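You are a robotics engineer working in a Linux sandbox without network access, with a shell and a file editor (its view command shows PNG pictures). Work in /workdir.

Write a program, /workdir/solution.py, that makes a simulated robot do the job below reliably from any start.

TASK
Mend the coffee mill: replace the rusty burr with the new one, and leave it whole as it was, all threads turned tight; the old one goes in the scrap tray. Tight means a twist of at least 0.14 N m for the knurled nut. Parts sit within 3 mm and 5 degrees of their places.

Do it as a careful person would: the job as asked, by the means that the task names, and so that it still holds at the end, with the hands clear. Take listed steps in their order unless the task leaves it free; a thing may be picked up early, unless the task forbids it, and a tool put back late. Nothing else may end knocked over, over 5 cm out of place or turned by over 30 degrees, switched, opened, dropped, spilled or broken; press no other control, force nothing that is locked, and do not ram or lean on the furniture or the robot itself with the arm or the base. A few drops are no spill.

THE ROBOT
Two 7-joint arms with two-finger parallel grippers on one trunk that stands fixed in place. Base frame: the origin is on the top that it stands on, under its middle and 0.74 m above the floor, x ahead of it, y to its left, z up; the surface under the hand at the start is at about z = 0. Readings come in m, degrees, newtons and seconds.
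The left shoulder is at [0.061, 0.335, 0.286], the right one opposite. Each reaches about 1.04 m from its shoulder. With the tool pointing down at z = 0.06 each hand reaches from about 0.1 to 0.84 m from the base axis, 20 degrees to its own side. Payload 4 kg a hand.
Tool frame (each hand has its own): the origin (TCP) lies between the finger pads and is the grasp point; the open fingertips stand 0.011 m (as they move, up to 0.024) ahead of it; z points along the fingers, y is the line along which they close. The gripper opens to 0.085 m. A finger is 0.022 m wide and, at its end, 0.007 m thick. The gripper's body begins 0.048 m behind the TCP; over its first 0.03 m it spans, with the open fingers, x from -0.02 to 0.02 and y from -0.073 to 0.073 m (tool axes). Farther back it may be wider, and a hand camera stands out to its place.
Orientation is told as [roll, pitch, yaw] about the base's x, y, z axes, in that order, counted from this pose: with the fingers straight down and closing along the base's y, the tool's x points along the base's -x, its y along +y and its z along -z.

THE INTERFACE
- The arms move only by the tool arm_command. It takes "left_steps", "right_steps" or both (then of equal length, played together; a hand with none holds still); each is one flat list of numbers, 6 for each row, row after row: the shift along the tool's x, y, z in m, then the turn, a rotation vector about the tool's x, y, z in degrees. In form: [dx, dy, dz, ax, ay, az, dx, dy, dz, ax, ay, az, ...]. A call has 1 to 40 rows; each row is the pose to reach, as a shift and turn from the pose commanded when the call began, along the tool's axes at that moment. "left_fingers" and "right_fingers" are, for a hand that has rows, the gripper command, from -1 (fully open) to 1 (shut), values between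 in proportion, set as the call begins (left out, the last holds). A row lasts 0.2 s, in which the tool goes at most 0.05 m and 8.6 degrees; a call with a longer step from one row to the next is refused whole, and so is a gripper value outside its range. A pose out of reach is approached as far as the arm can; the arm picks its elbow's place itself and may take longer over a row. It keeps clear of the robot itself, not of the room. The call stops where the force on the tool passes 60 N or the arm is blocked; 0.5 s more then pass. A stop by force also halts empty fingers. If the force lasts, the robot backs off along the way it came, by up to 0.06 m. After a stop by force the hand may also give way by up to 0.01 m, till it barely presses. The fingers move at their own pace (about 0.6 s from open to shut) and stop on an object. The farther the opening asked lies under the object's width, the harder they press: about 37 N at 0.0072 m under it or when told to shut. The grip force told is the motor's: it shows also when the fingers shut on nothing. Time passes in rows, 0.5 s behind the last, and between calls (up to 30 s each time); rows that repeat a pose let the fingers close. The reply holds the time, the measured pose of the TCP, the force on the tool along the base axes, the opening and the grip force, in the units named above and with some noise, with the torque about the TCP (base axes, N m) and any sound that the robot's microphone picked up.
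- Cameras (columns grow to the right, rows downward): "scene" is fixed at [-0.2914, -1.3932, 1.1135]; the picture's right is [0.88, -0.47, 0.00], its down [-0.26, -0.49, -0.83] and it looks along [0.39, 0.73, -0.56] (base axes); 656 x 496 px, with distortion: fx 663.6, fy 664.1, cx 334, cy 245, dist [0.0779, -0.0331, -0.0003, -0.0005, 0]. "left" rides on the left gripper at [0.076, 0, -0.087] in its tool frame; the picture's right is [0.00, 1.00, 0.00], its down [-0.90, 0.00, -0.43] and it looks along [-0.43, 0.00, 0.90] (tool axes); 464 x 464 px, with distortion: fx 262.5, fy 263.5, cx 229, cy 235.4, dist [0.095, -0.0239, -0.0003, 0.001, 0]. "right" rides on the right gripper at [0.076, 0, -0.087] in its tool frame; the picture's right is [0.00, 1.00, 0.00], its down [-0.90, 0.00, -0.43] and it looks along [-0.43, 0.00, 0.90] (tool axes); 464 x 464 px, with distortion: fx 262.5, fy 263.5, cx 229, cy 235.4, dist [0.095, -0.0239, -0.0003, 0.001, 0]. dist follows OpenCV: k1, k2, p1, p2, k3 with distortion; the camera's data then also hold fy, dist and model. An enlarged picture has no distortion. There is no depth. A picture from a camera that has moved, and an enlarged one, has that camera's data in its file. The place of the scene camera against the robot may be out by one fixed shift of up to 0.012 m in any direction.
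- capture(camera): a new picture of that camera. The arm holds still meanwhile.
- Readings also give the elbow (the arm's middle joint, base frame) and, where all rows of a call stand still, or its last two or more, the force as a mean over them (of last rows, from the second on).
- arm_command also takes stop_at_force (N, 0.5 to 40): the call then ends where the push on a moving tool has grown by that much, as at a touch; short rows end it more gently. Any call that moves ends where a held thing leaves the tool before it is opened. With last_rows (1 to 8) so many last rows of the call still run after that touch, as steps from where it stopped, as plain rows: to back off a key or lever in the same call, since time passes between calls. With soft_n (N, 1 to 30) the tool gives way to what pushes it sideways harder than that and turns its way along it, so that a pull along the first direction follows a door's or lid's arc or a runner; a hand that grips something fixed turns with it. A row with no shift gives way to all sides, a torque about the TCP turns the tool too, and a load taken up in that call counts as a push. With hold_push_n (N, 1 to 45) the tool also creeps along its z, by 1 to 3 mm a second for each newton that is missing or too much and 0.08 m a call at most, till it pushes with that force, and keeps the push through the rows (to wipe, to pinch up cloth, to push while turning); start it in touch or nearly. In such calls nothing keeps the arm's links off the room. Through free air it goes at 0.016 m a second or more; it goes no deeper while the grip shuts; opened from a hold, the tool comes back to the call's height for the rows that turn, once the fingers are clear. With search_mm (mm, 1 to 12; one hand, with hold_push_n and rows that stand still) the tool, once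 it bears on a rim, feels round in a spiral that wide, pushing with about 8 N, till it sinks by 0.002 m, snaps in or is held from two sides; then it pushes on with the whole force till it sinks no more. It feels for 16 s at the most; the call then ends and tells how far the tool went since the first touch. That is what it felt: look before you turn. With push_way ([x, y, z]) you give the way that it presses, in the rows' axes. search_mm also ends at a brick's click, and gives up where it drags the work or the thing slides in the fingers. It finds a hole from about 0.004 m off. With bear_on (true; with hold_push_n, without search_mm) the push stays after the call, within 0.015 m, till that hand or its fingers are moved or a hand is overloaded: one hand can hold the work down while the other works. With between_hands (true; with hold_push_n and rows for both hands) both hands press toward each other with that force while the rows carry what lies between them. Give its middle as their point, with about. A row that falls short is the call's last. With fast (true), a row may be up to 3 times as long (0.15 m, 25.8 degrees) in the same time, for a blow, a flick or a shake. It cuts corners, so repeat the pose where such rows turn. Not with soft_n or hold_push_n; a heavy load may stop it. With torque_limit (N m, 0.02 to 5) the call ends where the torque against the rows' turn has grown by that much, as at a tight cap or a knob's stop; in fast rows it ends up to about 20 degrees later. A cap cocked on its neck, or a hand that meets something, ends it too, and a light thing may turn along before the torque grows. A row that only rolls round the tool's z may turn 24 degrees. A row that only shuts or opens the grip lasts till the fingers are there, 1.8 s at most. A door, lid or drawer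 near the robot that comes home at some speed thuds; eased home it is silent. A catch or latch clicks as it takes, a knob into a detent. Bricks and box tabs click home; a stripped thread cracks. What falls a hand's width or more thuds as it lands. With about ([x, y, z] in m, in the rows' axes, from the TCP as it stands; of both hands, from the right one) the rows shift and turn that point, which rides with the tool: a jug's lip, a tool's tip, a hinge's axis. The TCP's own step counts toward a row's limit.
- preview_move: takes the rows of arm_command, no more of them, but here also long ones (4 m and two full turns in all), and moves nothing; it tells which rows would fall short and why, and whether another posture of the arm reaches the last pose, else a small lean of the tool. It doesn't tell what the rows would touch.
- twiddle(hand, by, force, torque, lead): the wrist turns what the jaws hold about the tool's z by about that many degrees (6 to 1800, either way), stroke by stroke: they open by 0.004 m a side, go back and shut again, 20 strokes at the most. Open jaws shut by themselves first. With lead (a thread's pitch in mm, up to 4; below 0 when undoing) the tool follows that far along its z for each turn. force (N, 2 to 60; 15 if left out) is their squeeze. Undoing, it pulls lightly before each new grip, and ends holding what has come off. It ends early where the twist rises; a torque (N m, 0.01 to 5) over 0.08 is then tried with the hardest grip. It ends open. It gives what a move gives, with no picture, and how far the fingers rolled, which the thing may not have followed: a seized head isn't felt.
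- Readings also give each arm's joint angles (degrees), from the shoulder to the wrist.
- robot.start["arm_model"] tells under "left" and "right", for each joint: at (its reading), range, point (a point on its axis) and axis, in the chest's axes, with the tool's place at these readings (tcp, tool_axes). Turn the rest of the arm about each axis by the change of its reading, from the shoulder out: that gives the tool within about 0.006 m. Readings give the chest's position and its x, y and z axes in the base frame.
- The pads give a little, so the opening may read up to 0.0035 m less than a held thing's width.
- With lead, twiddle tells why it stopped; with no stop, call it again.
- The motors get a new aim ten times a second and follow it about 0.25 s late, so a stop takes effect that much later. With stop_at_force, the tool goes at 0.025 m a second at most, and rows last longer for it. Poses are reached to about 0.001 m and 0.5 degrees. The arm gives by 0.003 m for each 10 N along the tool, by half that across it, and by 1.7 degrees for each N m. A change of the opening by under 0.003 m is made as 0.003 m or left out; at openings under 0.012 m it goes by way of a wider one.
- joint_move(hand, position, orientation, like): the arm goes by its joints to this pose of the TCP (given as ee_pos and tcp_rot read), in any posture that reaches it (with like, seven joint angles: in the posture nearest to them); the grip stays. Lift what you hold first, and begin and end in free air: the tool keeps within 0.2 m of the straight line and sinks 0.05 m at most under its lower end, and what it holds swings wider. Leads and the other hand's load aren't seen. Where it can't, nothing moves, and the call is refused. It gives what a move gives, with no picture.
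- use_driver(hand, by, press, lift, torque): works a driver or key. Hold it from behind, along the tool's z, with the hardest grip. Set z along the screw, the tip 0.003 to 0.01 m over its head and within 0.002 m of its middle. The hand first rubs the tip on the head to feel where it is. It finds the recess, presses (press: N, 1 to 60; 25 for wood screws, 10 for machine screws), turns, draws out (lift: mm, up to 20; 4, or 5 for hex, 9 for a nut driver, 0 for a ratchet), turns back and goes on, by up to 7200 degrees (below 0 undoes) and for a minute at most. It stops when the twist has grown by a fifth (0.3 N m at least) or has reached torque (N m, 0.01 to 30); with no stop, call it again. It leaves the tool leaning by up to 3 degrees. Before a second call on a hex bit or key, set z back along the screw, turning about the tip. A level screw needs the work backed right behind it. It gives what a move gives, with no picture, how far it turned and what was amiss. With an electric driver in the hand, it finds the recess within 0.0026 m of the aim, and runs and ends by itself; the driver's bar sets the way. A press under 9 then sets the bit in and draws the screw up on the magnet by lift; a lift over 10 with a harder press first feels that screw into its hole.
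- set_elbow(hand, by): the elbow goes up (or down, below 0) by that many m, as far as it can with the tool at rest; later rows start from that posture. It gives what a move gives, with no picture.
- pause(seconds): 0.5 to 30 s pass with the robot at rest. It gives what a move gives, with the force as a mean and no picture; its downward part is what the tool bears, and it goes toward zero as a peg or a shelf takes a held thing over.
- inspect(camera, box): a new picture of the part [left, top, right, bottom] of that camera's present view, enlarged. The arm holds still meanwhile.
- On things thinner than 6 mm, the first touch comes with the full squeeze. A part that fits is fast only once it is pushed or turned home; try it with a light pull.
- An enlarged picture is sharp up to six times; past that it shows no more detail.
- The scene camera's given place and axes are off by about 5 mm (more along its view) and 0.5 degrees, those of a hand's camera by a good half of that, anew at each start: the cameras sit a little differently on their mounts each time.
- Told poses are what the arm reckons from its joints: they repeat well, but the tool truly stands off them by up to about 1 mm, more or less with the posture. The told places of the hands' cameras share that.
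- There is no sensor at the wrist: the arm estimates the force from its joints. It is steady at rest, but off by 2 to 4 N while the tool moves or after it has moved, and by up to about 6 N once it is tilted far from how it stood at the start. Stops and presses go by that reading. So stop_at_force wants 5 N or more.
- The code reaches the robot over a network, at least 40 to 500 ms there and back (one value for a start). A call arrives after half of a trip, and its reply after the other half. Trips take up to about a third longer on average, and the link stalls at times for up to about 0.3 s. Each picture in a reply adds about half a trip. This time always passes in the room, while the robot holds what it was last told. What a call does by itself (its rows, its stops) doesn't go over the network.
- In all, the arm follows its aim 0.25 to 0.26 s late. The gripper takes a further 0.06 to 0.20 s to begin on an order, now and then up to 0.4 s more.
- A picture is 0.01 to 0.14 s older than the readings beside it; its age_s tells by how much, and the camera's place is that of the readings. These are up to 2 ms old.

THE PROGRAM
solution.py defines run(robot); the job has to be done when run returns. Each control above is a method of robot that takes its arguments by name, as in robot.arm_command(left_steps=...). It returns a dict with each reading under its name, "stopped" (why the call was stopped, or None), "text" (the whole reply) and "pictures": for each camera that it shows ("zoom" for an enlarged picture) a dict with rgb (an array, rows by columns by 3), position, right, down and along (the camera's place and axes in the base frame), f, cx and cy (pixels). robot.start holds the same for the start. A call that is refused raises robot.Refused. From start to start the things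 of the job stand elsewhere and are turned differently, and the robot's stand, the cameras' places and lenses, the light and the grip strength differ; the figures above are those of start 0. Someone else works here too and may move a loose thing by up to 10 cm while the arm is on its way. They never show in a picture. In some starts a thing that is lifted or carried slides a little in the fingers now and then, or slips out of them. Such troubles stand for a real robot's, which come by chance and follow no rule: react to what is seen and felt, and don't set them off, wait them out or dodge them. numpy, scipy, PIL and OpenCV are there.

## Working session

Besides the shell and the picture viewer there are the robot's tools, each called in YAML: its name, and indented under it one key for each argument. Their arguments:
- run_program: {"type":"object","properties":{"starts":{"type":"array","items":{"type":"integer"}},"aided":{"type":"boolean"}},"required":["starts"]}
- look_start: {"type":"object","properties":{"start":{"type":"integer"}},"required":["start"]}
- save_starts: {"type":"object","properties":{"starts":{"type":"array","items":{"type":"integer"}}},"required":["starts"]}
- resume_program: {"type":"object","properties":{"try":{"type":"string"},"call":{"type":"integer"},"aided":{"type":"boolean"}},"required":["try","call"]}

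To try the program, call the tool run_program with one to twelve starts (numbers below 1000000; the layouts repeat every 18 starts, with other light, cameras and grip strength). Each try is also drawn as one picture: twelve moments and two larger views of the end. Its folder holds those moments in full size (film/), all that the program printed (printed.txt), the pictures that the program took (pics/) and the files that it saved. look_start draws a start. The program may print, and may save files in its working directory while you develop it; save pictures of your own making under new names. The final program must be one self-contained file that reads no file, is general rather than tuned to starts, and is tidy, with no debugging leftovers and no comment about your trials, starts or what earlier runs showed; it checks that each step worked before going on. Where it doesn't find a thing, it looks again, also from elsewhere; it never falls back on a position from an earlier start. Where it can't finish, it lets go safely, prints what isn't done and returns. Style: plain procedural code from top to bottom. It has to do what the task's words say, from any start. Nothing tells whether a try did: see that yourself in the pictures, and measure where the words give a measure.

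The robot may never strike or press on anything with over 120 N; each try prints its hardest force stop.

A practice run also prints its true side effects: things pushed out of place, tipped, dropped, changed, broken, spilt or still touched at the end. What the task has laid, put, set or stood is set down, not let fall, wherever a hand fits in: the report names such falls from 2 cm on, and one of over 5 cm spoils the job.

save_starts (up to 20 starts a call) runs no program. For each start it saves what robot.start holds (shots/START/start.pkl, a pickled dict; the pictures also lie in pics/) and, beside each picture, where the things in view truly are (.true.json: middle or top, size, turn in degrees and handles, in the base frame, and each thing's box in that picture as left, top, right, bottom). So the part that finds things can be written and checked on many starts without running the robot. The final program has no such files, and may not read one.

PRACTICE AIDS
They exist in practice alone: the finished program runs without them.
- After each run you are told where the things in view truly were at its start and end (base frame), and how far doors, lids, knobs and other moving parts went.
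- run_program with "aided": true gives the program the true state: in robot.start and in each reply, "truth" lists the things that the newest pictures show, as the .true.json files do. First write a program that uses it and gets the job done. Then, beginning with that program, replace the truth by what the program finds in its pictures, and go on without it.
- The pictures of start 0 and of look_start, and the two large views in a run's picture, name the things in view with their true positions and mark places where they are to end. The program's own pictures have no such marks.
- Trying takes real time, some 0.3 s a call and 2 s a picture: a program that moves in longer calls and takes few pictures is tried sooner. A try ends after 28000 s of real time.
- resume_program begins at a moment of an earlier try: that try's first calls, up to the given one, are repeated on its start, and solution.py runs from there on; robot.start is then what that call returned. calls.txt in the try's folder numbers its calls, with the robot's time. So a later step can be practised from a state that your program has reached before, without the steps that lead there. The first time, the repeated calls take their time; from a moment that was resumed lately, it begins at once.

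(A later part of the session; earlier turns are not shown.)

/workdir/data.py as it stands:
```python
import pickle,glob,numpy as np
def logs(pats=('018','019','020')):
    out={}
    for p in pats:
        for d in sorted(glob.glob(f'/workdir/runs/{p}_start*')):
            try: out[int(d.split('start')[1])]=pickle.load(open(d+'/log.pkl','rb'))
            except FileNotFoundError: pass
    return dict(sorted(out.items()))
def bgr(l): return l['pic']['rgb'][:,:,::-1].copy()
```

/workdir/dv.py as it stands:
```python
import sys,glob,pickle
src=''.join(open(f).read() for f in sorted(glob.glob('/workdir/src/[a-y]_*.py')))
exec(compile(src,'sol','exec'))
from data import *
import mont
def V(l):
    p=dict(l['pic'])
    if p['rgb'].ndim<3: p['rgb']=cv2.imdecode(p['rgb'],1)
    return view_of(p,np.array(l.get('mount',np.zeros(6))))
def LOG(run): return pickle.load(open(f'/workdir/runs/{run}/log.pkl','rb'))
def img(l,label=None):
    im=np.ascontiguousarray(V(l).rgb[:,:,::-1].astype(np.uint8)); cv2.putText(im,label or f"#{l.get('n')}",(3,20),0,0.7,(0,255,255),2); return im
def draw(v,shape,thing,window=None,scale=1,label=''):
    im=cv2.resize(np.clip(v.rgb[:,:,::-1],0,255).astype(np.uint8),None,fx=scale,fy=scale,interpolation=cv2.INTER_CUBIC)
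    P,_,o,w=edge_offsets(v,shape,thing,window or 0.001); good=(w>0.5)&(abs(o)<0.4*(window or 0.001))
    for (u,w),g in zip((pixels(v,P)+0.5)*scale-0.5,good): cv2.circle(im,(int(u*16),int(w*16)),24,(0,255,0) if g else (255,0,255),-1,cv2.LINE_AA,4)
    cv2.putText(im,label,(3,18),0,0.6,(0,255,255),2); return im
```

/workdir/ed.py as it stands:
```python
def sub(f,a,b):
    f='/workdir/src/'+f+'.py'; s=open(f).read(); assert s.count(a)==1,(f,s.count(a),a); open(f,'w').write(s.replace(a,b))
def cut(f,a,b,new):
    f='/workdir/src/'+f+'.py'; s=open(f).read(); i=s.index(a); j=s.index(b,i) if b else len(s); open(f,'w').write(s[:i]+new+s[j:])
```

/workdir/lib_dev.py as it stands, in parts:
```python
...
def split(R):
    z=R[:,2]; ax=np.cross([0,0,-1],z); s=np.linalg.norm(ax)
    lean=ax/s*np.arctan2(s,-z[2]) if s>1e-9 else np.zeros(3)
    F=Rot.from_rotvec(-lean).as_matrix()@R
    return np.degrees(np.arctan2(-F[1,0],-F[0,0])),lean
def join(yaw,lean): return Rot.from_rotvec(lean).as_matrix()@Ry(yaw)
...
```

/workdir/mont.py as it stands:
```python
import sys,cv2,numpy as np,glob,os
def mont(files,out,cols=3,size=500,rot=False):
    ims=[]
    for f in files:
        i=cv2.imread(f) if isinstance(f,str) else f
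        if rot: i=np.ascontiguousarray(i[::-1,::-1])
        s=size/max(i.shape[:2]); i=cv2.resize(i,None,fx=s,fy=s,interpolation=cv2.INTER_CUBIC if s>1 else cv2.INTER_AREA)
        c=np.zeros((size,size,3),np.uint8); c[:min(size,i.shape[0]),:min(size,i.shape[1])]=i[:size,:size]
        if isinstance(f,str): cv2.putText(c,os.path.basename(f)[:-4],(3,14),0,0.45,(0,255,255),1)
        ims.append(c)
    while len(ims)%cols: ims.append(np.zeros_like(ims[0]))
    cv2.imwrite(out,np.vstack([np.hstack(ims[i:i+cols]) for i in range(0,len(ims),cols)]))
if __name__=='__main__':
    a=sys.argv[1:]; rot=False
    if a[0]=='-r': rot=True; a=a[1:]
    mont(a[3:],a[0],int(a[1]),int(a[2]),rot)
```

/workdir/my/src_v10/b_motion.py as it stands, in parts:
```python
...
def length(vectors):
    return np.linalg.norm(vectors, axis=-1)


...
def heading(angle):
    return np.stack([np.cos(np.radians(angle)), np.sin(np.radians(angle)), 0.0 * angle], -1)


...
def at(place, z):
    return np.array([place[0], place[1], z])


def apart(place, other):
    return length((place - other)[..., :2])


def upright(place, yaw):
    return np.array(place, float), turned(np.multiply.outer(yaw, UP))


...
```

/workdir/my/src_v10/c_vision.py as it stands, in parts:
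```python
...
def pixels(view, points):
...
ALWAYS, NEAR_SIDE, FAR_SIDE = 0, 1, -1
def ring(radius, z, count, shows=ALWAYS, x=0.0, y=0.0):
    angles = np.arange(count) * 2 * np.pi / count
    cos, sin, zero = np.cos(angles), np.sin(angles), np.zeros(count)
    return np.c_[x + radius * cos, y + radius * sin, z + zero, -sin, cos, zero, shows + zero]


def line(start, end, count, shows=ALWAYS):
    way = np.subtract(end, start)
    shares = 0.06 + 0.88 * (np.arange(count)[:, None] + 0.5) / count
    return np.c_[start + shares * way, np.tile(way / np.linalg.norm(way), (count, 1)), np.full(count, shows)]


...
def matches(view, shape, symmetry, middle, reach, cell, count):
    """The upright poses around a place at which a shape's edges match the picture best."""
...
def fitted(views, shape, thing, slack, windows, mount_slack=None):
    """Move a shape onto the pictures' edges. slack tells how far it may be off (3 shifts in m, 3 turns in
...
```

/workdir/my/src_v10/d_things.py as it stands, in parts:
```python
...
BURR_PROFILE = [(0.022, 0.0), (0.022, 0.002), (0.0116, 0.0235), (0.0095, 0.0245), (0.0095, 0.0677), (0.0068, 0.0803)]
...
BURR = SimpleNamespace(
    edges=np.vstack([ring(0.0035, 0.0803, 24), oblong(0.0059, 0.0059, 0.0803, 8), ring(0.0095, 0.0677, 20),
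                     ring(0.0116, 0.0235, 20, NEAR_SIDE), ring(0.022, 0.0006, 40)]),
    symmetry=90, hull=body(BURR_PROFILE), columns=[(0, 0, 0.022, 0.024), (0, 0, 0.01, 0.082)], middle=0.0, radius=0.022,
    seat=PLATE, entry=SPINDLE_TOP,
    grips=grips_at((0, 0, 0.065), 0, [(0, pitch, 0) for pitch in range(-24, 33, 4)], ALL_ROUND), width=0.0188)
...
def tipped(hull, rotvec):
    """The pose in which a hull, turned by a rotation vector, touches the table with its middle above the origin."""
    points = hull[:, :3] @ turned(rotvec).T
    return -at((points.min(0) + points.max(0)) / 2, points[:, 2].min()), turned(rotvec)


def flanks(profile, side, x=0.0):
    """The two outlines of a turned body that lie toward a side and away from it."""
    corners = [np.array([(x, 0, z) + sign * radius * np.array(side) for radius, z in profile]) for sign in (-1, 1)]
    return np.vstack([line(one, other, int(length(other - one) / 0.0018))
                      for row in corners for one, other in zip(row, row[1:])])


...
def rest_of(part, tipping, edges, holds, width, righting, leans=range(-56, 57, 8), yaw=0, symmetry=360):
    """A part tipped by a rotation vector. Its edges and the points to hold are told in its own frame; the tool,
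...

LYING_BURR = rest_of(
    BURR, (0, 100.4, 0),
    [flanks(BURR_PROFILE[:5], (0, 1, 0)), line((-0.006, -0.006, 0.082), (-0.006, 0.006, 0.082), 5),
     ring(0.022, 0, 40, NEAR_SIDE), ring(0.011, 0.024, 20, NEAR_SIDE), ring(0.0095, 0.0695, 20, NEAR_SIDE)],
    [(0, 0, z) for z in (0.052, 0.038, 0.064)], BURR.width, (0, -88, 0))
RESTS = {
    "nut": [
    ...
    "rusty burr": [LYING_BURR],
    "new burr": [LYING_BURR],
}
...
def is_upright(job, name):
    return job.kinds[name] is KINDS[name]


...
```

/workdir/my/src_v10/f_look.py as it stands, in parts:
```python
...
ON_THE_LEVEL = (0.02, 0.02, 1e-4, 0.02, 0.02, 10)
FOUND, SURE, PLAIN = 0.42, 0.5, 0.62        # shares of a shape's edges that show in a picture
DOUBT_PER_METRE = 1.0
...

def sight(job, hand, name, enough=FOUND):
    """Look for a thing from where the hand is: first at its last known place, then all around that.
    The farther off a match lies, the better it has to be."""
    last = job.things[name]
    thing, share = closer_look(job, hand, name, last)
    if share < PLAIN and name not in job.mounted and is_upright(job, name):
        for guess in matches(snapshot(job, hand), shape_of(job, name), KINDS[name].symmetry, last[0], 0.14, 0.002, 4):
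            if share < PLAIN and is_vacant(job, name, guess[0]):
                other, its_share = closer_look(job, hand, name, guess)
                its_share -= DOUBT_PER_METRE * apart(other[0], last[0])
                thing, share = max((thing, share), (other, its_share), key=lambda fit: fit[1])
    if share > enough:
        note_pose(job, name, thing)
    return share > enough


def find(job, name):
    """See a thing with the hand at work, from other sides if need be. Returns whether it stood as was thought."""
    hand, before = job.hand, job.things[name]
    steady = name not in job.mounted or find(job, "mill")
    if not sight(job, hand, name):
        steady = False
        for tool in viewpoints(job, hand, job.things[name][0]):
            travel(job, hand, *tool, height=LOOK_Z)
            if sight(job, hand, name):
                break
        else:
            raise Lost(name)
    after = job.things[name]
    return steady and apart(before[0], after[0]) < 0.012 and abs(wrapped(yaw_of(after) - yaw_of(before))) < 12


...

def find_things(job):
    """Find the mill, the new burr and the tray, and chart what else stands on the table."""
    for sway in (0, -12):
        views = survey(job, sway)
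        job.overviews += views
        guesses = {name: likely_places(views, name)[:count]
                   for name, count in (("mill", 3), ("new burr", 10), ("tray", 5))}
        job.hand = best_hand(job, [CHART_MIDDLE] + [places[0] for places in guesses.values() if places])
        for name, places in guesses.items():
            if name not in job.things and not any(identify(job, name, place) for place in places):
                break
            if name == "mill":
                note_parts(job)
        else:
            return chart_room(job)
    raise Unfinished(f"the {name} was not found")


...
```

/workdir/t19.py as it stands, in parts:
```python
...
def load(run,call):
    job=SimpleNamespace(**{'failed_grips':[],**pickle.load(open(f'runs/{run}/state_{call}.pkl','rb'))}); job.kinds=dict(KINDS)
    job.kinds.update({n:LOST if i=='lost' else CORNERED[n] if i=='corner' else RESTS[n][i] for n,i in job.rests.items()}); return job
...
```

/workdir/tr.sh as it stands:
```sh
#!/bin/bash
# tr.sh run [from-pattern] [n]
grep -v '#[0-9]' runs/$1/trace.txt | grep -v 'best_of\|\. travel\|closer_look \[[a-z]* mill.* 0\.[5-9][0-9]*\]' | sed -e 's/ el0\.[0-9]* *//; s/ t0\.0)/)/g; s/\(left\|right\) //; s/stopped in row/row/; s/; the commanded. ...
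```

View /workdir/my/a.png

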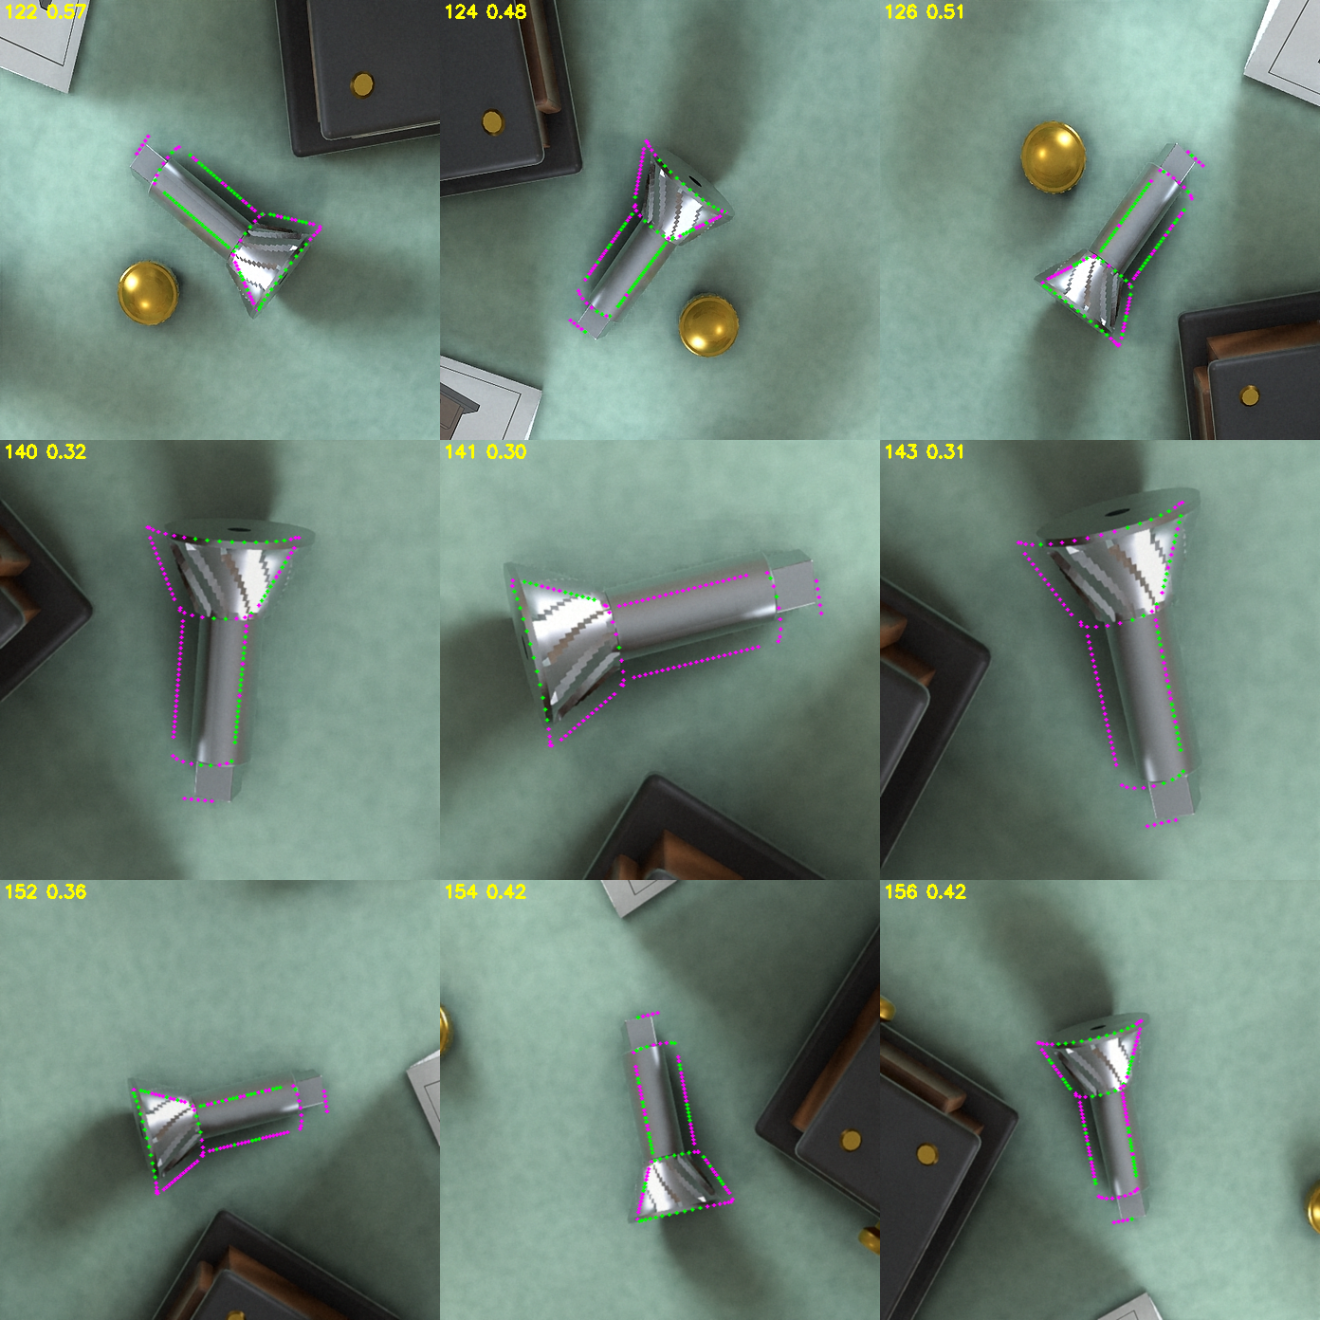

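```bash
cd /workdir && cat > t34.py <<'E'
from dv import *
import os
out=[]
for d in sorted(glob.glob('runs/*/log.pkl')):
    run=d.split('/')[1]
    try: L=LOG(run)
    except Exception as e: continue
    for l in L:
        if l.get('call')!='inspect' or l.get('held'): continue
        for nm in ('new burr','rusty burr'):
            t=l.get('truth',{}).get(nm)
            if t and abs(t.get('tilt',0)-100)<3 and nm in l.get('tag',()):
                out.append((run,l['n'],nm,l['tag'][0],t,l))
print(len(out))
from collections import Counter
print(Counter((o[0],o[2],tuple(np.round(o[4].get('centre',o[4].get('top')),2))) for o in out))
print(out[0][4])
pickle.dump(out,open('my/lying.pkl','wb'))
E
python t34.py
```

```text
Traceback (most recent call last):
  File "/workdir/t34.py", line 9, in <module>
    if l.get('call')!='inspect' or l.get('held'): continue
       ^^^^^
AttributeError: 'str' object has no attribute 'get'
```

```bash
cd /workdir && sed -i "s/        if l.get('call')!='inspect'/        if not isinstance(l,dict) or l.get('call')!='inspect'/" t34.py && python t34.py
```

```text
187
Counter({('032_start8', 'new burr', (np.float64(0.59), np.float64(0.04), np.float64(0.02))): 30, ('058_start64', 'rusty burr', (np.float64(0.39), np.float64(-0.09), np.float64(0.01))): 27, ('072_start98', 'new burr', (np.float64(0.22), np.float64(0.06), np.float64(0.01))): 23, ('031_start15', 'rusty burr', (np.float64(0.8), np.float64(-0.04), np.float64(0.02))): 22, ('042_start27', 'rusty burr', (np.float64(0.54), np.float64(0.02), np.float64(0.02))): 16, ('035_start5', 'rusty burr', (np.float64(0.76), np.float64(0.21), np.float64(0.02))): 10, ('035_start1', 'rusty burr', (np.float64(0.82), np.float64(-0.07), np.float64(0.01))): 6, ('047_start27', 'rusty burr', (np.float64(0.54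), np.float64(0.02), np.float64(0.02))): 6, ('042_start22', 'rusty burr', (np.float64(0.44), np.float64(0.17), np.float64(0.01))): 5, ('042_start29', 'new burr', (np.float64(0.88), np.float64(0.24), np.float64(0.01))): 5, ('030_start10', 'rusty burr', (np.float64(0.55), np.float64(0.29), np.float64(0.02))): 4, ('031_start8', 'new burr', (np.float64(0.12), np.float64(0.03), np.float64(0.02))): 4, ('058_start68', 'rusty burr', (np.float64(0.36), np.float64(0.11), np.float64(0.01))): 4, ('060_start64', 'rusty burr', (np.float64(0.31), np.float64(0.14), np.float64(0.01))): 4, ('024_start5', 'new burr', (np.float64(1.02), np.float64(0.27), np.float64(0.01))): 3, ('025_start2', 'rusty burr', (np.float64(0.68), np.float64(0.05), np.float64(0.02))): 3, ('032_start8', 'new burr', (np.float64(0.12), np.float64(0.03), np.float64(0.02))): 3, ('041_start26', 'rusty burr', (np.float64(0.3), np.float64(0.02), np.float64(0.01))): 3, ('042_start29', 'new burr', (np.float64(0.53), np.float64(0.12), np.float64(0.01))): 3, ('040_start26', 'rusty burr', (np.float64(0.3), np.float64(0.02), np.float64(0.01))): 2, ('025_start2', 'rusty burr', (np.float64(0.79), np.float64(-0.03), np.float64(0.02))): 1, ('041_start26', 'rusty burr', (np.float64(0.74), np.float64(-0.08), np.float64(0.02))): 1, ('042_start22', 'rusty burr', (np.float64(0.79), np.float64(-0.03), np.float64(0.02))): 1, ('061_start68', 'rusty burr', (np.float64(0.32), np.float64(-0.35), np.float64(0.02))): 1})
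{'name': 'new burr', 'centre': [1.022, 0.274, 0.014], 'size': [0.044, 0.044, 0.082], 'yaw': 125.0, 'tilt': 100, 'foot_top_z': [-0.02, 0.048]}
```

```bash
cd /workdir && cat > t35.py <<'E'
from dv import *
out=pickle.load(open('my/lying.pkl','rb'))
frame=tipped(BURR.hull,(0,100.4,0)); C=frame[0]+frame[1]@(0,0,0.041)
sel=[]
for run,n,nm,tag,t,l in out:
    v=V(l); c=np.array(t['centre']); u=pixels(v,c[None])[0]
    px=np.linalg.norm(v.position-c)/v.focal[0]
    if min(u.min(),(464-u).min())*px>0.045 and px<0.0007: sel.append((run,n,nm,c,v))
def model(edges):
    return rest_of(BURR,(0,100.4,0),edges,[(0,0,0.05)],0.02,(0,-88,0))
ends=[line((-0.006,-0.006,0.082),(-0.006,0.006,0.082),5),ring(0.022,0,40,NEAR_SIDE),ring(0.011,0.024,20,NEAR_SIDE),ring(0.0095,0.0695,20,NEAR_SIDE)]
def hor(a,prof=BURR_PROFILE[:5]):
    rows=[np.array([(-r*np.cos(np.radians(a)),s*r*np.sin(np.radians(a)),z) for r,z in prof]) for s in (-1,1)]
    return np.vstack([line(one,other,int(length(other-one)/0.0018)) for row in rows for one,other in zip(row,row[1:])])
if __name__=='__main__':
    print(len(sel),Counter((s[0],s[2]) for s in sel))
    mont.mont([draw(s[4],LYING_BURR.edges[:1],upright(s[3],0),label=f'{s[0][:3]} {s[1]}') for s in sel if s[2]=='new burr'][:24],'my/a.png',6,250)
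E
python t35.py
```

```text
50 Counter({('072_start98', 'new burr'): 8, ('042_start29', 'new burr'): 6, ('031_start15', 'rusty burr'): 5, ('032_start8', 'new burr'): 5, ('042_start22', 'rusty burr'): 4, ('060_start64', 'rusty burr'): 4, ('024_start5', 'new burr'): 3, ('025_start2', 'rusty burr'): 3, ('058_start64', 'rusty burr'): 3, ('031_start8', 'new burr'): 2, ('041_start26', 'rusty burr'): 2, ('042_start27', 'rusty burr'): 2, ('035_start1', 'rusty burr'): 1, ('058_start68', 'rusty burr'): 1, ('061_start68', 'rusty burr'): 1})
```

View /workdir/my/a.png

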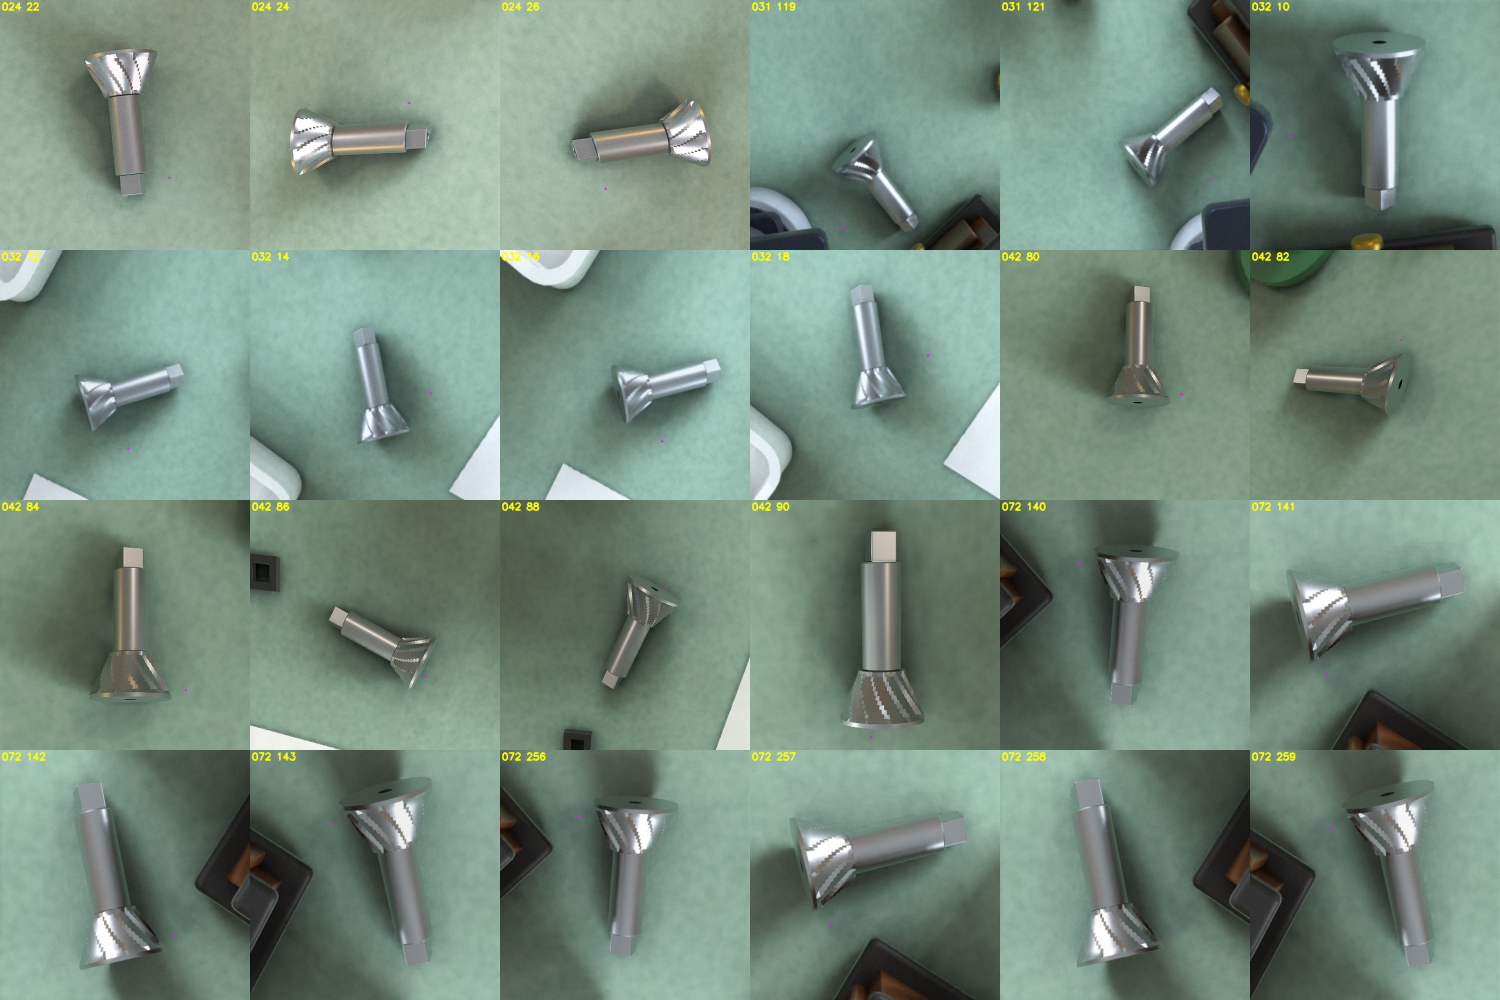

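```bash
cd /workdir && cat > t36.py <<'E'
from t35 import *
M={'now':LYING_BURR}
for a in (45,52,60,70): M[f'h{a}']=model([hor(a)]+ends)
M['h55+90']=model([hor(55),hor(90)]+ends)
for k,kind in M.items():
    res={'new burr':[],'rusty burr':[]}
    for run,n,nm,c,v in sel:
        starts=matches(v,kind.edges,360,at(c,0),0.03,0.0015,2)
        t,s=max([fitted([v],kind.edges,st,ON_THE_LEVEL,(0.003,0.0015,0.001)) for st in starts],key=lambda f:f[1])
        e=apart(t[0]+t[1]@C,c)*1e3
        res[nm].append((s,e))
    for nm in res:
        r=np.array(res[nm]); print(k,nm,'share',np.round(np.percentile(r[:,0],[0,10,50,90]),2),'err',np.round(np.percentile(r[:,1],[50,90,100]),1))
    print('   ',' '.join(f'{s:.2f}/{e:.0f}' for s,e in res['new burr']))
E
python t36.py
```

```text
now new burr share [0.31 0.33 0.66 0.84] err [1.4 5.4 5.6]
now rusty burr share [0.35 0.66 0.86 0.95] err [ 1.3  2.3 18.6]
    0.84/1 0.84/1 0.88/1 0.75/1 0.84/0 0.74/1 0.73/1 0.39/3 0.69/1 0.63/1 0.38/0 0.85/3 0.38/1 0.81/2 0.83/2 0.82/1 0.33/5 0.33/3 0.33/5 0.35/6 0.33/6 0.39/3 0.31/5 0.31/6
h45 new burr share [0.39 0.4  0.5  0.64] err [1.8 4.3 5.8]
h45 rusty burr share [0.27 0.37 0.46 0.55] err [ 2.3  4.8 31.1]
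    0.62/1 0.49/1 0.52/2 0.52/1 0.51/1 0.45/1 0.44/2 0.56/0 0.67/1 0.55/1 0.42/6 0.54/5 0.40/6 0.55/4 0.70/3 0.66/4 0.40/2 0.48/2 0.44/2 0.40/1 0.39/2 0.53/2 0.47/2 0.43/1
h52 new burr share [0.35 0.47 0.55 0.68] err [2.1 3.6 4.4]
h52 rusty burr share [0.32 0.4  0.5  0.56] err [ 1.8  3.3 24. ]
    0.68/1 0.57/1 0.54/2 0.40/0 0.55/0 0.64/1 0.71/3 0.74/2 0.59/3 0.56/2 0.47/4 0.54/4 0.50/4 0.54/3 0.56/3 0.50/3 0.57/3 0.48/2 0.68/2 0.57/2 0.35/3 0.54/2 0.66/2 0.55/2
h60 new burr share [0.38 0.43 0.61 0.66] err [1.8 3.4 3.8]
h60 rusty burr share [0.31 0.44 0.55 0.63] err [ 1.1  2.6 22.9]
    0.64/1 0.62/0 0.63/1 0.49/1 0.45/0 0.69/1 0.60/2 0.59/2 0.65/2 0.64/2 0.51/3 0.62/3 0.52/0 0.60/2 0.60/2 0.61/2 0.38/3 0.67/2 0.43/4 0.65/2 0.38/4 0.72/2 0.59/2 0.62/2
h70 new burr share [0.28 0.3  0.56 0.65] err [ 1.7  7.2 24.6]
h70 rusty burr share [0.37 0.53 0.63 0.69] err [1.1 2.4 4.4]
    0.64/1 0.68/1 0.59/1 0.54/1 0.54/0 0.57/1 0.59/1 0.63/1 0.57/2 0.62/1 0.63/2 0.33/8 0.56/1 0.72/2 0.65/2 0.63/1 0.28/23 0.38/3 0.32/6 0.35/5 0.28/4 0.41/3 0.34/5 0.30/25
h55+90 new burr share [0.28 0.3  0.48 0.65] err [2.  3.7 4.6]
h55+90 rusty burr share [0.27 0.51 0.62 0.68] err [ 1.4  2.3 28.4]
    0.42/0 0.64/1 0.61/1 0.61/1 0.65/0 0.62/1 0.42/2 0.51/2 0.49/2 0.48/2 0.49/2 0.61/3 0.39/1 0.68/2 0.63/2 0.70/1 0.30/3 0.34/3 0.30/4 0.30/4 0.31/3 0.41/2 0.29/5 0.28/3
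```

```bash
cd /workdir && cat > t36.py <<'E'
from t35 import *
M={'now':LYING_BURR}
for a in (52,55,58): M[f'h{a}']=model([hor(a)]+ends)
e2=[line((-0.006,-0.006,0.082),(-0.006,0.006,0.082),5),ring(0.022,0.001,40,NEAR_SIDE),ring(0.0105,0.0245,20,NEAR_SIDE),ring(0.0095,0.0685,20,NEAR_SIDE)]
M['h55b']=model([hor(55)]+e2)
M['h55c']=model([hor(55,BURR_PROFILE[1:3]),hor(55,BURR_PROFILE[3:5])]+ends)
R={}
for k,kind in M.items():
    res=[]
    for run,n,nm,c,v in sel:
        if nm!='new burr': continue
        starts=matches(v,kind.edges,360,at(c,0),0.03,0.0015,2)
        t,s=max([fitted([v],kind.edges,st,ON_THE_LEVEL,(0.003,0.0015,0.001)) for st in starts],key=lambda f:f[1])
        e=apart(t[0]+t[1]@C,c)*1e3
        res.append((s,e))
    R[k]=res
    print(k,' '.join(f'{s:.2f}/{e:.0f}' for s,e in res))
    print('  max',' '.join('%.2f/%.0f'%max(a,b) for a,b in zip(res,R['now'])))
E
python t36.py
```

```text
now 0.84/1 0.84/1 0.88/1 0.75/1 0.84/0 0.74/1 0.73/1 0.39/3 0.69/1 0.63/1 0.38/0 0.85/3 0.38/1 0.81/2 0.83/2 0.82/1 0.33/5 0.33/3 0.33/5 0.35/6 0.33/6 0.39/3 0.31/5 0.31/6
  max 0.84/1 0.84/1 0.88/1 0.75/1 0.84/0 0.74/1 0.73/1 0.39/3 0.69/1 0.63/1 0.38/0 0.85/3 0.38/1 0.81/2 0.83/2 0.82/1 0.33/5 0.33/3 0.33/5 0.35/6 0.33/6 0.39/3 0.31/5 0.31/6
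h52 0.68/1 0.57/1 0.54/2 0.40/0 0.55/0 0.64/1 0.71/3 0.74/2 0.59/3 0.56/2 0.47/4 0.54/4 0.50/4 0.54/3 0.56/3 0.50/3 0.57/3 0.48/2 0.68/2 0.57/2 0.35/3 0.54/2 0.66/2 0.55/2
  max 0.84/1 0.84/1 0.88/1 0.75/1 0.84/0 0.74/1 0.73/1 0.74/2 0.69/1 0.63/1 0.47/4 0.85/3 0.50/4 0.81/2 0.83/2 0.82/1 0.57/3 0.48/2 0.68/2 0.57/2 0.35/3 0.54/2 0.66/2 0.55/2
h55 0.62/1 0.56/1 0.65/2 0.44/0 0.50/0 0.57/1 0.69/2 0.71/2 0.76/2 0.69/2 0.51/4 0.59/4 0.50/5 0.56/3 0.57/2 0.58/3 0.38/2 0.50/2 0.58/2 0.53/2 0.45/2 0.48/2 0.57/2 0.51/2
  max 0.84/1 0.84/1 0.88/1 0.75/1 0.84/0 0.74/1 0.73/1 0.71/2 0.76/2 0.69/2 0.51/4 0.85/3 0.50/5 0.81/2 0.83/2 0.82/1 0.38/2 0.50/2 0.58/2 0.53/2 0.45/2 0.48/2 0.57/2 0.51/2
h58 0.62/1 0.60/1 0.65/1 0.45/1 0.71/1 0.58/1 0.61/2 0.61/2 0.69/2 0.72/2 0.50/3 0.62/3 0.60/0 0.59/2 0.61/2 0.54/1 0.38/4 0.62/2 0.58/2 0.61/2 0.59/2 0.60/2 0.61/2 0.59/2
  max 0.84/1 0.84/1 0.88/1 0.75/1 0.84/0 0.74/1 0.73/1 0.61/2 0.69/2 0.72/2 0.50/3 0.85/3 0.60/0 0.81/2 0.83/2 0.82/1 0.38/4 0.62/2 0.58/2 0.61/2 0.59/2 0.60/2 0.61/2 0.59/2
h55b 0.61/2 0.54/1 0.64/2 0.42/1 0.44/0 0.55/2 0.69/2 0.70/2 0.72/2 0.69/2 0.43/4 0.54/4 0.42/4 0.56/3 0.54/3 0.55/2 0.43/2 0.44/2 0.49/3 0.37/2 0.46/2 0.47/2 0.48/3 0.41/3
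  max 0.84/1 0.84/1 0.88/1 0.75/1 0.84/0 0.74/1 0.73/1 0.70/2 0.72/2 0.69/2 0.43/4 0.85/3 0.42/4 0.81/2 0.83/2 0.82/1 0.43/2 0.44/2 0.49/3 0.37/2 0.46/2 0.47/2 0.48/3 0.41/3
h55c 0.63/1 0.55/1 0.66/2 0.44/1 0.49/0 0.58/1 0.68/2 0.76/2 0.79/2 0.70/2 0.52/4 0.59/4 0.52/5 0.53/4 0.57/2 0.58/3 0.59/2 0.51/2 0.58/2 0.53/2 0.45/2 0.52/2 0.56/2 0.52/2
  max 0.84/1 0.84/1 0.88/1 0.75/1 0.84/0 0.74/1 0.73/1 0.76/2 0.79/2 0.70/2 0.52/4 0.85/3 0.52/5 0.81/2 0.83/2 0.82/1 0.59/2 0.51/2 0.58/2 0.53/2 0.45/2 0.52/2 0.56/2 0.52/2
```

```bash
cd /workdir && cat > /tmp/e.py <<'E'
from ed import *
cut('d_things','LYING_BURR = rest_of(','RESTS = {','''def burr_on_its_side(band):
    """Its flanks show so many degrees round from its top; where they mirror the table, that is less than 90."""
    edges = [flanks(BURR_PROFILE[:5], np.sin(np.radians(band)) * heading(90), bulge=-np.cos(np.radians(band))),
             line((-0.006, -0.006, 0.082), (-0.006, 0.006, 0.082), 5), ring(0.022, 0, 40, NEAR_SIDE),
             ring(0.011, 0.024, 20, NEAR_SIDE), ring(0.0095, 0.0695, 20, NEAR_SIDE)]
    return rest_of(BURR, (0, 100.4, 0), edges, [(0, 0, z) for z in (0.052, 0.038, 0.064)], BURR.width, (0, -88, 0))


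LYING_BURR = burr_on_its_side(90)
''')
sub('d_things','''def flanks(profile, side, x=0.0):
    """The two outlines of a turned body that lie toward a side and away from it."""
    corners = [np.array([(x, 0, z) + sign * radius * np.array(side) for radius, z in profile]) for sign in (-1, 1)]
''','''def flanks(profile, side, x=0.0, bulge=0.0):
    """The two outlines of a turned body that lie toward a side and away from it, and by bulge radii along its x."""
    corners = [np.array([(x + bulge * radius, 0, z) + sign * radius * np.array(side) for radius, z in profile])
               for sign in (-1, 1)]
''')
sub('d_things','"new burr": [LYING_BURR],','"new burr": [LYING_BURR, burr_on_its_side(57)],')
sub('f_look','FOUND, SURE, PLAIN = 0.42, 0.5, 0.62        #','FAINT, FOUND, SURE, PLAIN = 0.3, 0.42, 0.5, 0.62        #')
sub('f_look','def sight(job, hand, name, enough=FOUND):','def sight(job, hand, name, enough):')
sub('f_look','''    hand, before = job.hand, job.things[name]
    steady = name not in job.mounted or find(job, "mill")
    if not sight(job, hand, name):''','''    hand, before, enough = job.hand, job.things[name], FOUND if is_upright(job, name) else FAINT
    steady = name not in job.mounted or find(job, "mill")
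    if not sight(job, hand, name, enough):''')
sub('f_look','''            if sight(job, hand, name):
''','''            if sight(job, hand, name, enough):
''')
E
cat ed.py; PYTHONPATH=. python /tmp/e.py; sed -n '/^def burr_on_its_side/,/^RESTS/p' src/d_things.py; grep STATE runs/072_start98/trace.txt; ./build.sh 'RESUME=("runs/072_start98",250)'; awk 'length>120' src/[a-y]_*.py
```

```text
def sub(f,a,b):
    f='/workdir/src/'+f+'.py'; s=open(f).read(); assert s.count(a)==1,(f,s.count(a),a); open(f,'w').write(s.replace(a,b))
def cut(f,a,b,new):
    f='/workdir/src/'+f+'.py'; s=open(f).read(); i=s.index(a); j=s.index(b,i) if b else len(s); open(f,'w').write(s[:i]+new+s[j:])
def burr_on_its_side(band):
    """Its flanks show so many degrees round from its top; where they mirror the table, that is less than 90."""
    edges = [flanks(BURR_PROFILE[:5], np.sin(np.radians(band)) * heading(90), bulge=-np.cos(np.radians(band))),
             line((-0.006, -0.006, 0.082), (-0.006, 0.006, 0.082), 5), ring(0.022, 0, 40, NEAR_SIDE),
             ring(0.011, 0.024, 20, NEAR_SIDE), ring(0.0095, 0.0695, 20, NEAR_SIDE)]
    return rest_of(BURR, (0, 100.4, 0), edges, [(0, 0, z) for z in (0.052, 0.038, 0.064)], BURR.width, (0, -88, 0))


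LYING_BURR = burr_on_its_side(90)
RESTS = {
STATE 0 ('find_things', ())
STATE 102 ('take_off', ('nut',))
STATE 170 ('take_off', ('crank',))
STATE 191 ('take_off', ('hopper',))
STATE 212 ('scrap_rusty_burr', ())
STATE 234 ('put_back', ('new burr',))
STATE 250 ('find_again', ('new burr',))
STATE 336 ('turn_over', ('new burr',))
STATE 350 ('find_again', ('new burr',))
STATE 586 ('turn_over', ('new burr',))
STATE 598 ('find_again', ('new burr',))
STATE 826 ('find_again', ('new burr',))
STATE 1019 ('find_again', ('new burr',))
1902 solution.py
```

resume_program:
  try: "072_start98"
  call: 250
  aided: true

```text
start 98: the program ran to its end; ended at 795 s after 193 calls; force stops 1, the hardest at 60 N; side effects: handmill burr is still touched; picture: runs/073_start98/film.png
truly, at the start (base frame, m): coffee mill middle [0.183, -0.076, 0.103], turned -143.0 degrees; grounds drawer middle [0.172, -0.062, 0.044], turned -143.0 degrees; new burr middle [0.067, 0.101, 0.041], turned 81.0 degrees; copper hopper middle [0.183, -0.076, 0.144], turned -143.0 degrees; mill crank middle [0.148, -0.102, 0.201], turned -143.0 degrees; knurled nut middle [0.183, -0.076, 0.205], turned -143.0 degrees; rusty burr middle [0.183, -0.076, 0.154], turned -143.0 degrees; handmill scrap top [0.74, -0.08, 0.004], turned -10.0 degrees; leaflet middle [0.42, -0.152, 0.133], turned -82.0 degrees
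truly, at the end (base frame, m): coffee mill middle [0.183, -0.076, 0.103], turned -144.0 degrees; grounds drawer middle [0.172, -0.062, 0.044], turned -144.0 degrees; new burr middle [0.511, 0.114, 0.08], turned 10.0 degrees; copper hopper middle [0.446, 0.217, 0.031], turned -135.0 degrees; mill crank middle [0.21, -0.281, 0.019], turned -160.0 degrees; knurled nut middle [0.289, 0.139, 0.009], turned 136.0 degrees; rusty burr middle [0.739, -0.078, 0.045], turned -109.0 degrees; orange t-shirt middle [0.707, 0.281, 0.036], its own corners (two of the hem, then the upper outer ends) [[0.786, 0.286, 0.005], [0.714, 0.278, 0.005], [0.657, 0.379, 0.005], [0.762, 0.204, 0.005]], the middle of its top edge [0.622, 0.304, 0.009], 20% lying open; enamel basin middle [0.71, 0.29, 0.04], turned 90.0 degrees; leaflet middle [0.42, -0.152, 0.133], turned -82.0 degrees; stoneware weight middle [0.295, 0.303, 0.013], turned -90.0 degrees; scrap tray middle [0.74, -0.08, 0.014], turned -10.0 degrees; press grid middle [0.31, 0.39, 0.016], turned -90.0 degrees; screw lid middle [0.205, 0.375, 0.022], turned -90.0 degrees
  search new burr 1 [214  56   0]  | true 217,57 z[-0.02, 0.048] y78.0 t100
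  from [559  59  42] call 352
  search new burr up [574  42   0]  | true 576,42 z[0.0, 0.082] y-134.0 t0
Could not put on the new burr: the new burr could not be set down.
The hand stays where it is: the new burr could not be set down.
Not done: put on the new burr; put on the hopper; put on the crank; put on the nut and turn it tight; check the mill.
```

```bash
cd /workdir && ./tr.sh 072_start101 "put_back .crank" 70; grep -n "crank" runs/072_start101/trace.txt | head -8 | cut -c1-200
```

```text
> put_back [crank]
  . closer_look [new burr P(645.3,432.4,113.0 y53.2)] -> [P(644.7,432.3,113.0 y52.8) 0.9211]   | true 644,433 z[0.113, 0.195] y-126.0 t0
  > grasp [crank [[[0.645, 0.432, 0.183]] arr]]
    . closer_look [crank P(590.6,162.3,0.0 y60.0)] -> [P(591.1,163.1,0.0 y59.7) 0.9177]   | true 611,201 z[0.0, 0.038] y60.0 t0
    . closer_look [crank P(591.1,163.1,0.0 y59.7)] -> [P(590.5,162.3,0.0 y60.0) 0.9330]   | true 611,201 z[0.0, 0.038] y60.0 t0
    . lower [T(590.5,162.3,26.0 y60 l0.0)] -> -0.0006  t=443.2 l T(589.6,162.4,25.4 y60 l0.2) F[-1.8, -1.0, -0.6] o0.0422 g0.1
  < grasp  -> None  t=444.5 l T(589.6,162.3,25.7 y60 l0.2) F[-1.8, -0.8, -0.6] o0.0241 g38.0
    hold [P(1.0,-0.8,-0.9 y0.1 t0.8) 0.9720]
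  . check_hold [] -> True   | true 611,201 z[0.04, 0.078] y60.0 t0
  > put_on [360 0.1830]
    . carry [P(644.5,432.0,251.0 y141.6)] -> True  t=451.4 l T(644.2,431.6,277.3 y141 l0.2) F[-1.0, 0.3, -2.1] o0.0241 g37.5
      hold [P(0.8,-0.5,-1.4 y0.5 t1.4) 0.9741]
    . check_hold [] -> True   | true 609,459 z[0.253, 0.291] y142.0 t0
      stop: row 8 (hand): the force on the tool changed by as much as was asked
    . lower [T(645.5,431.4,208.0 y143 l0.0)] -> 0.0015  t=458.8 l T(645.3,431.9,209.5 y143 l0.2) F[-3.1, 1.9, 0.2] o0.0241 g37.8
      hold [P(-0.6,-0.4,-0.7 y0.1 t0.9) 0.8497]
    . check_hold [] -> True   | true 610,459 z[0.183, 0.222] y143.0 t0
  < put_on  -> True  t=458.8 l T(645.3,431.9,209.5 y143 l0.2) F[-3.1, 1.9, 0.2] o0.0241 g37.8
  . release [0.1830] -> None  t=462.4 l T(645.6,432.0,283.0 y143 l0.2) F[-1.1, 1.0, 1.2] o0.0425 g0.0
  . closer_look [mill P(625.5,447.4,0.0 y52.7)] -> [P(620.0,438.9,0.0 y-15.1) 0.2459]   | true 643,433 z[0.0, 0.206] y144.0 t0
  . closer_look [mill P(665.5,447.4,0.0 y0.0)] -> [P(667.5,448.2,0.0 y1.8) 0.2827]   | true 643,433 z[0.0, 0.206] y144.0 t0
  . closer_look [mill P(551.5,437.4,0.0 y52.7)] -> [P(545.5,443.1,0.0 y-41.1) 0.2664]   | true 643,433 z[0.0, 0.206] y144.0 t0
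  . closer_look [crank P(645.1,432.1,183.0 y142.7)] -> [P(645.3,432.5,183.0 y143.0) 0.8723]   | true 609,459 z[0.176, 0.223] y143.0 t5
  . height_of [crank P(645.3,432.5,183.0 y143.0)] -> 0.1830   | true 609,459 z[0.176, 0.223] y143.0 t5
< put_back  -> None  t=462.4 l T(645.6,432.0,283.0 y143 l0.2) F[-1.1, 1.0, 1.2] o0.0425 g0.0
STATE 258 ('put_back_nut', ())
> put_back_nut []
  > grasp [nut [arr arr]]
    . closer_look [nut P(490.7,559.8,0.0 y-120.1)] -> [P(491.1,559.7,0.0 y-120.1) 0.7566]   | true 490,560 z[0.0, 0.018] y33.0 t0
    . closer_look [nut P(491.1,559.7,0.0 y-120.1)] -> [P(491.7,559.9,0.0 y-120.1) 0.9183]   | true 490,560 z[0.0, 0.018] y33.0 t0
    . lower [T(491.7,559.9,26.0 y-160 l0.0)] -> -0.0003  t=480.2 l T(491.7,560.3,25.7 y-160 l0.1) F[-0.6, 1.6, 2.8] o0.0456 g0.0
  < grasp  -> None  t=482.1 l T(491.7,560.2,26.0 y-160 l0.1) F[-0.8, 1.6, 2.7] o0.0272 g37.8
    hold [P(1.8,-0.2,-1.7 y0.0 t0.9) 0.8594]
  . check_hold [] -> True   | true 489,559 z[0.04, 0.058] y33.0 t0
  > put_on [0 0.2022]
    Traceback (most recent call last):
  File "solution.py", line 1787, in g
    try: r=f(*a,**k)
           ~^^^^^^^^
  File "solution.py", line 1218, in carry
    stopped = play(job, job.hand, way) if way else go_over(job, job.hand, *goal, TRAVEL_Z)
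              ~~~~^^^^^^^^^^^^^^^^^^^^
  File "solution.py", line 1820, in play
    r=_play(job,hand,path,gap,**o)
  File "solution.py", line 212, in play
    return outcome(job)
  File "solution.py", line 198, in outcome
    raise Lost(name)
<run_path>.Lost: nut

    ! carry Lost('nut')
    ! put_on Lost('nut')
  ! put_back_nut Lost('nut')
SLIP nut P(423.0,481.2,40.3 y-119.7 t0.1)  t=486.5 l T(423.0,481.2,66.3 y-160 l0.1) F[-0.4, 1.4, -0.4] o0.0 g30.2row 5 (hand): the held thing left the tool
STATE 273 ('find_again', ('nut',))
best_rest [0.423, 0.481, 0.0] -> 0.7953 P(451.9,519.0,0.0 y-0.0)
STATE 284 ('put_back_nut', ())
> put_back_nut []
  > grasp [nut [arr arr]]
    . closer_look [nut P(451.9,519.0,0.0 y-119.7)] -> [P(450.9,519.7,0.0 y-119.7) 0.7261]   | true 450,520 z[0.0, 0.018] y26.0 t0
    . closer_look [nut P(450.9,519.7,0.0 y-119.7)] -> [P(451.5,520.2,0.0 y-119.7) 0.8219]   | true 450,520 z[0.0, 0.018] y26.0 t0
    . lower [T(451.5,520.2,26.0 y-140 l0.0)] -> -0.0005  t=527.2 l T(450.9,519.5,25.5 y-140 l0.1) F[-2.1, 1.8, 2.0] o0.0462 g0.0
  < grasp  -> None  t=528.4 l T(450.8,519.4,25.7 y-140 l0.4) F[-2.1, 1.2, 2.6] o0.0272 g37.8
    hold [P(-0.6,0.8,-0.6 y0.0 t0.9) 0.8594]
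  . check_hold [] -> True   | true 451,519 z[0.04, 0.058] y26.0 t0
  > put_on [0 0.2022]
    . carry [P(645.2,431.7,251.0 y-118.3)] -> True  t=534.5 l T(645.8,431.9,276.7 y-138 l0.3) F[-3.2, 3.3, 0.8] o0.0272 g37.4
      hold [P(-0.8,0.8,-1.6 y0.0 t0.6) 0.8262]
    . check_hold [] -> True   | true 645,432 z[0.249, 0.267] y27.0 t1
      stop: row 3 (hand): the force on the tool changed by as much as was asked
96:STATE 108 ('take_off', ('crank',))
97:> take_off [crank]
98:  > grasp [crank]
104:    . closer_look [left crank P(645.1,432.0,183.0 y141.6 t0.0)] -> [P(645.0,432.5,183.0 y143.7 t0.0) 0.9527]   | true 608,459 z[0.176, 0.223] y144.0 t4
111:    . closer_look [left crank P(644.9,432.1,183.0 y143.7 t0.0)] -> [P(644.8,432.1,183.0 y143.5 t0.0) 0.8678]   | true 608,459 z[0.176, 0.223] y144.0 t4
125:    . closer_look [left crank P(589.0,162.9,0.0 y60.0 t0.0)] -> [P(590.6,162.3,0.0 y60.0 t0.0) 0.9566]   | true 611,201 z[0.0, 0.038] y60.0 t0
258:STATE 223 ('put_back', ('crank',))
259:> put_back [crank]
```

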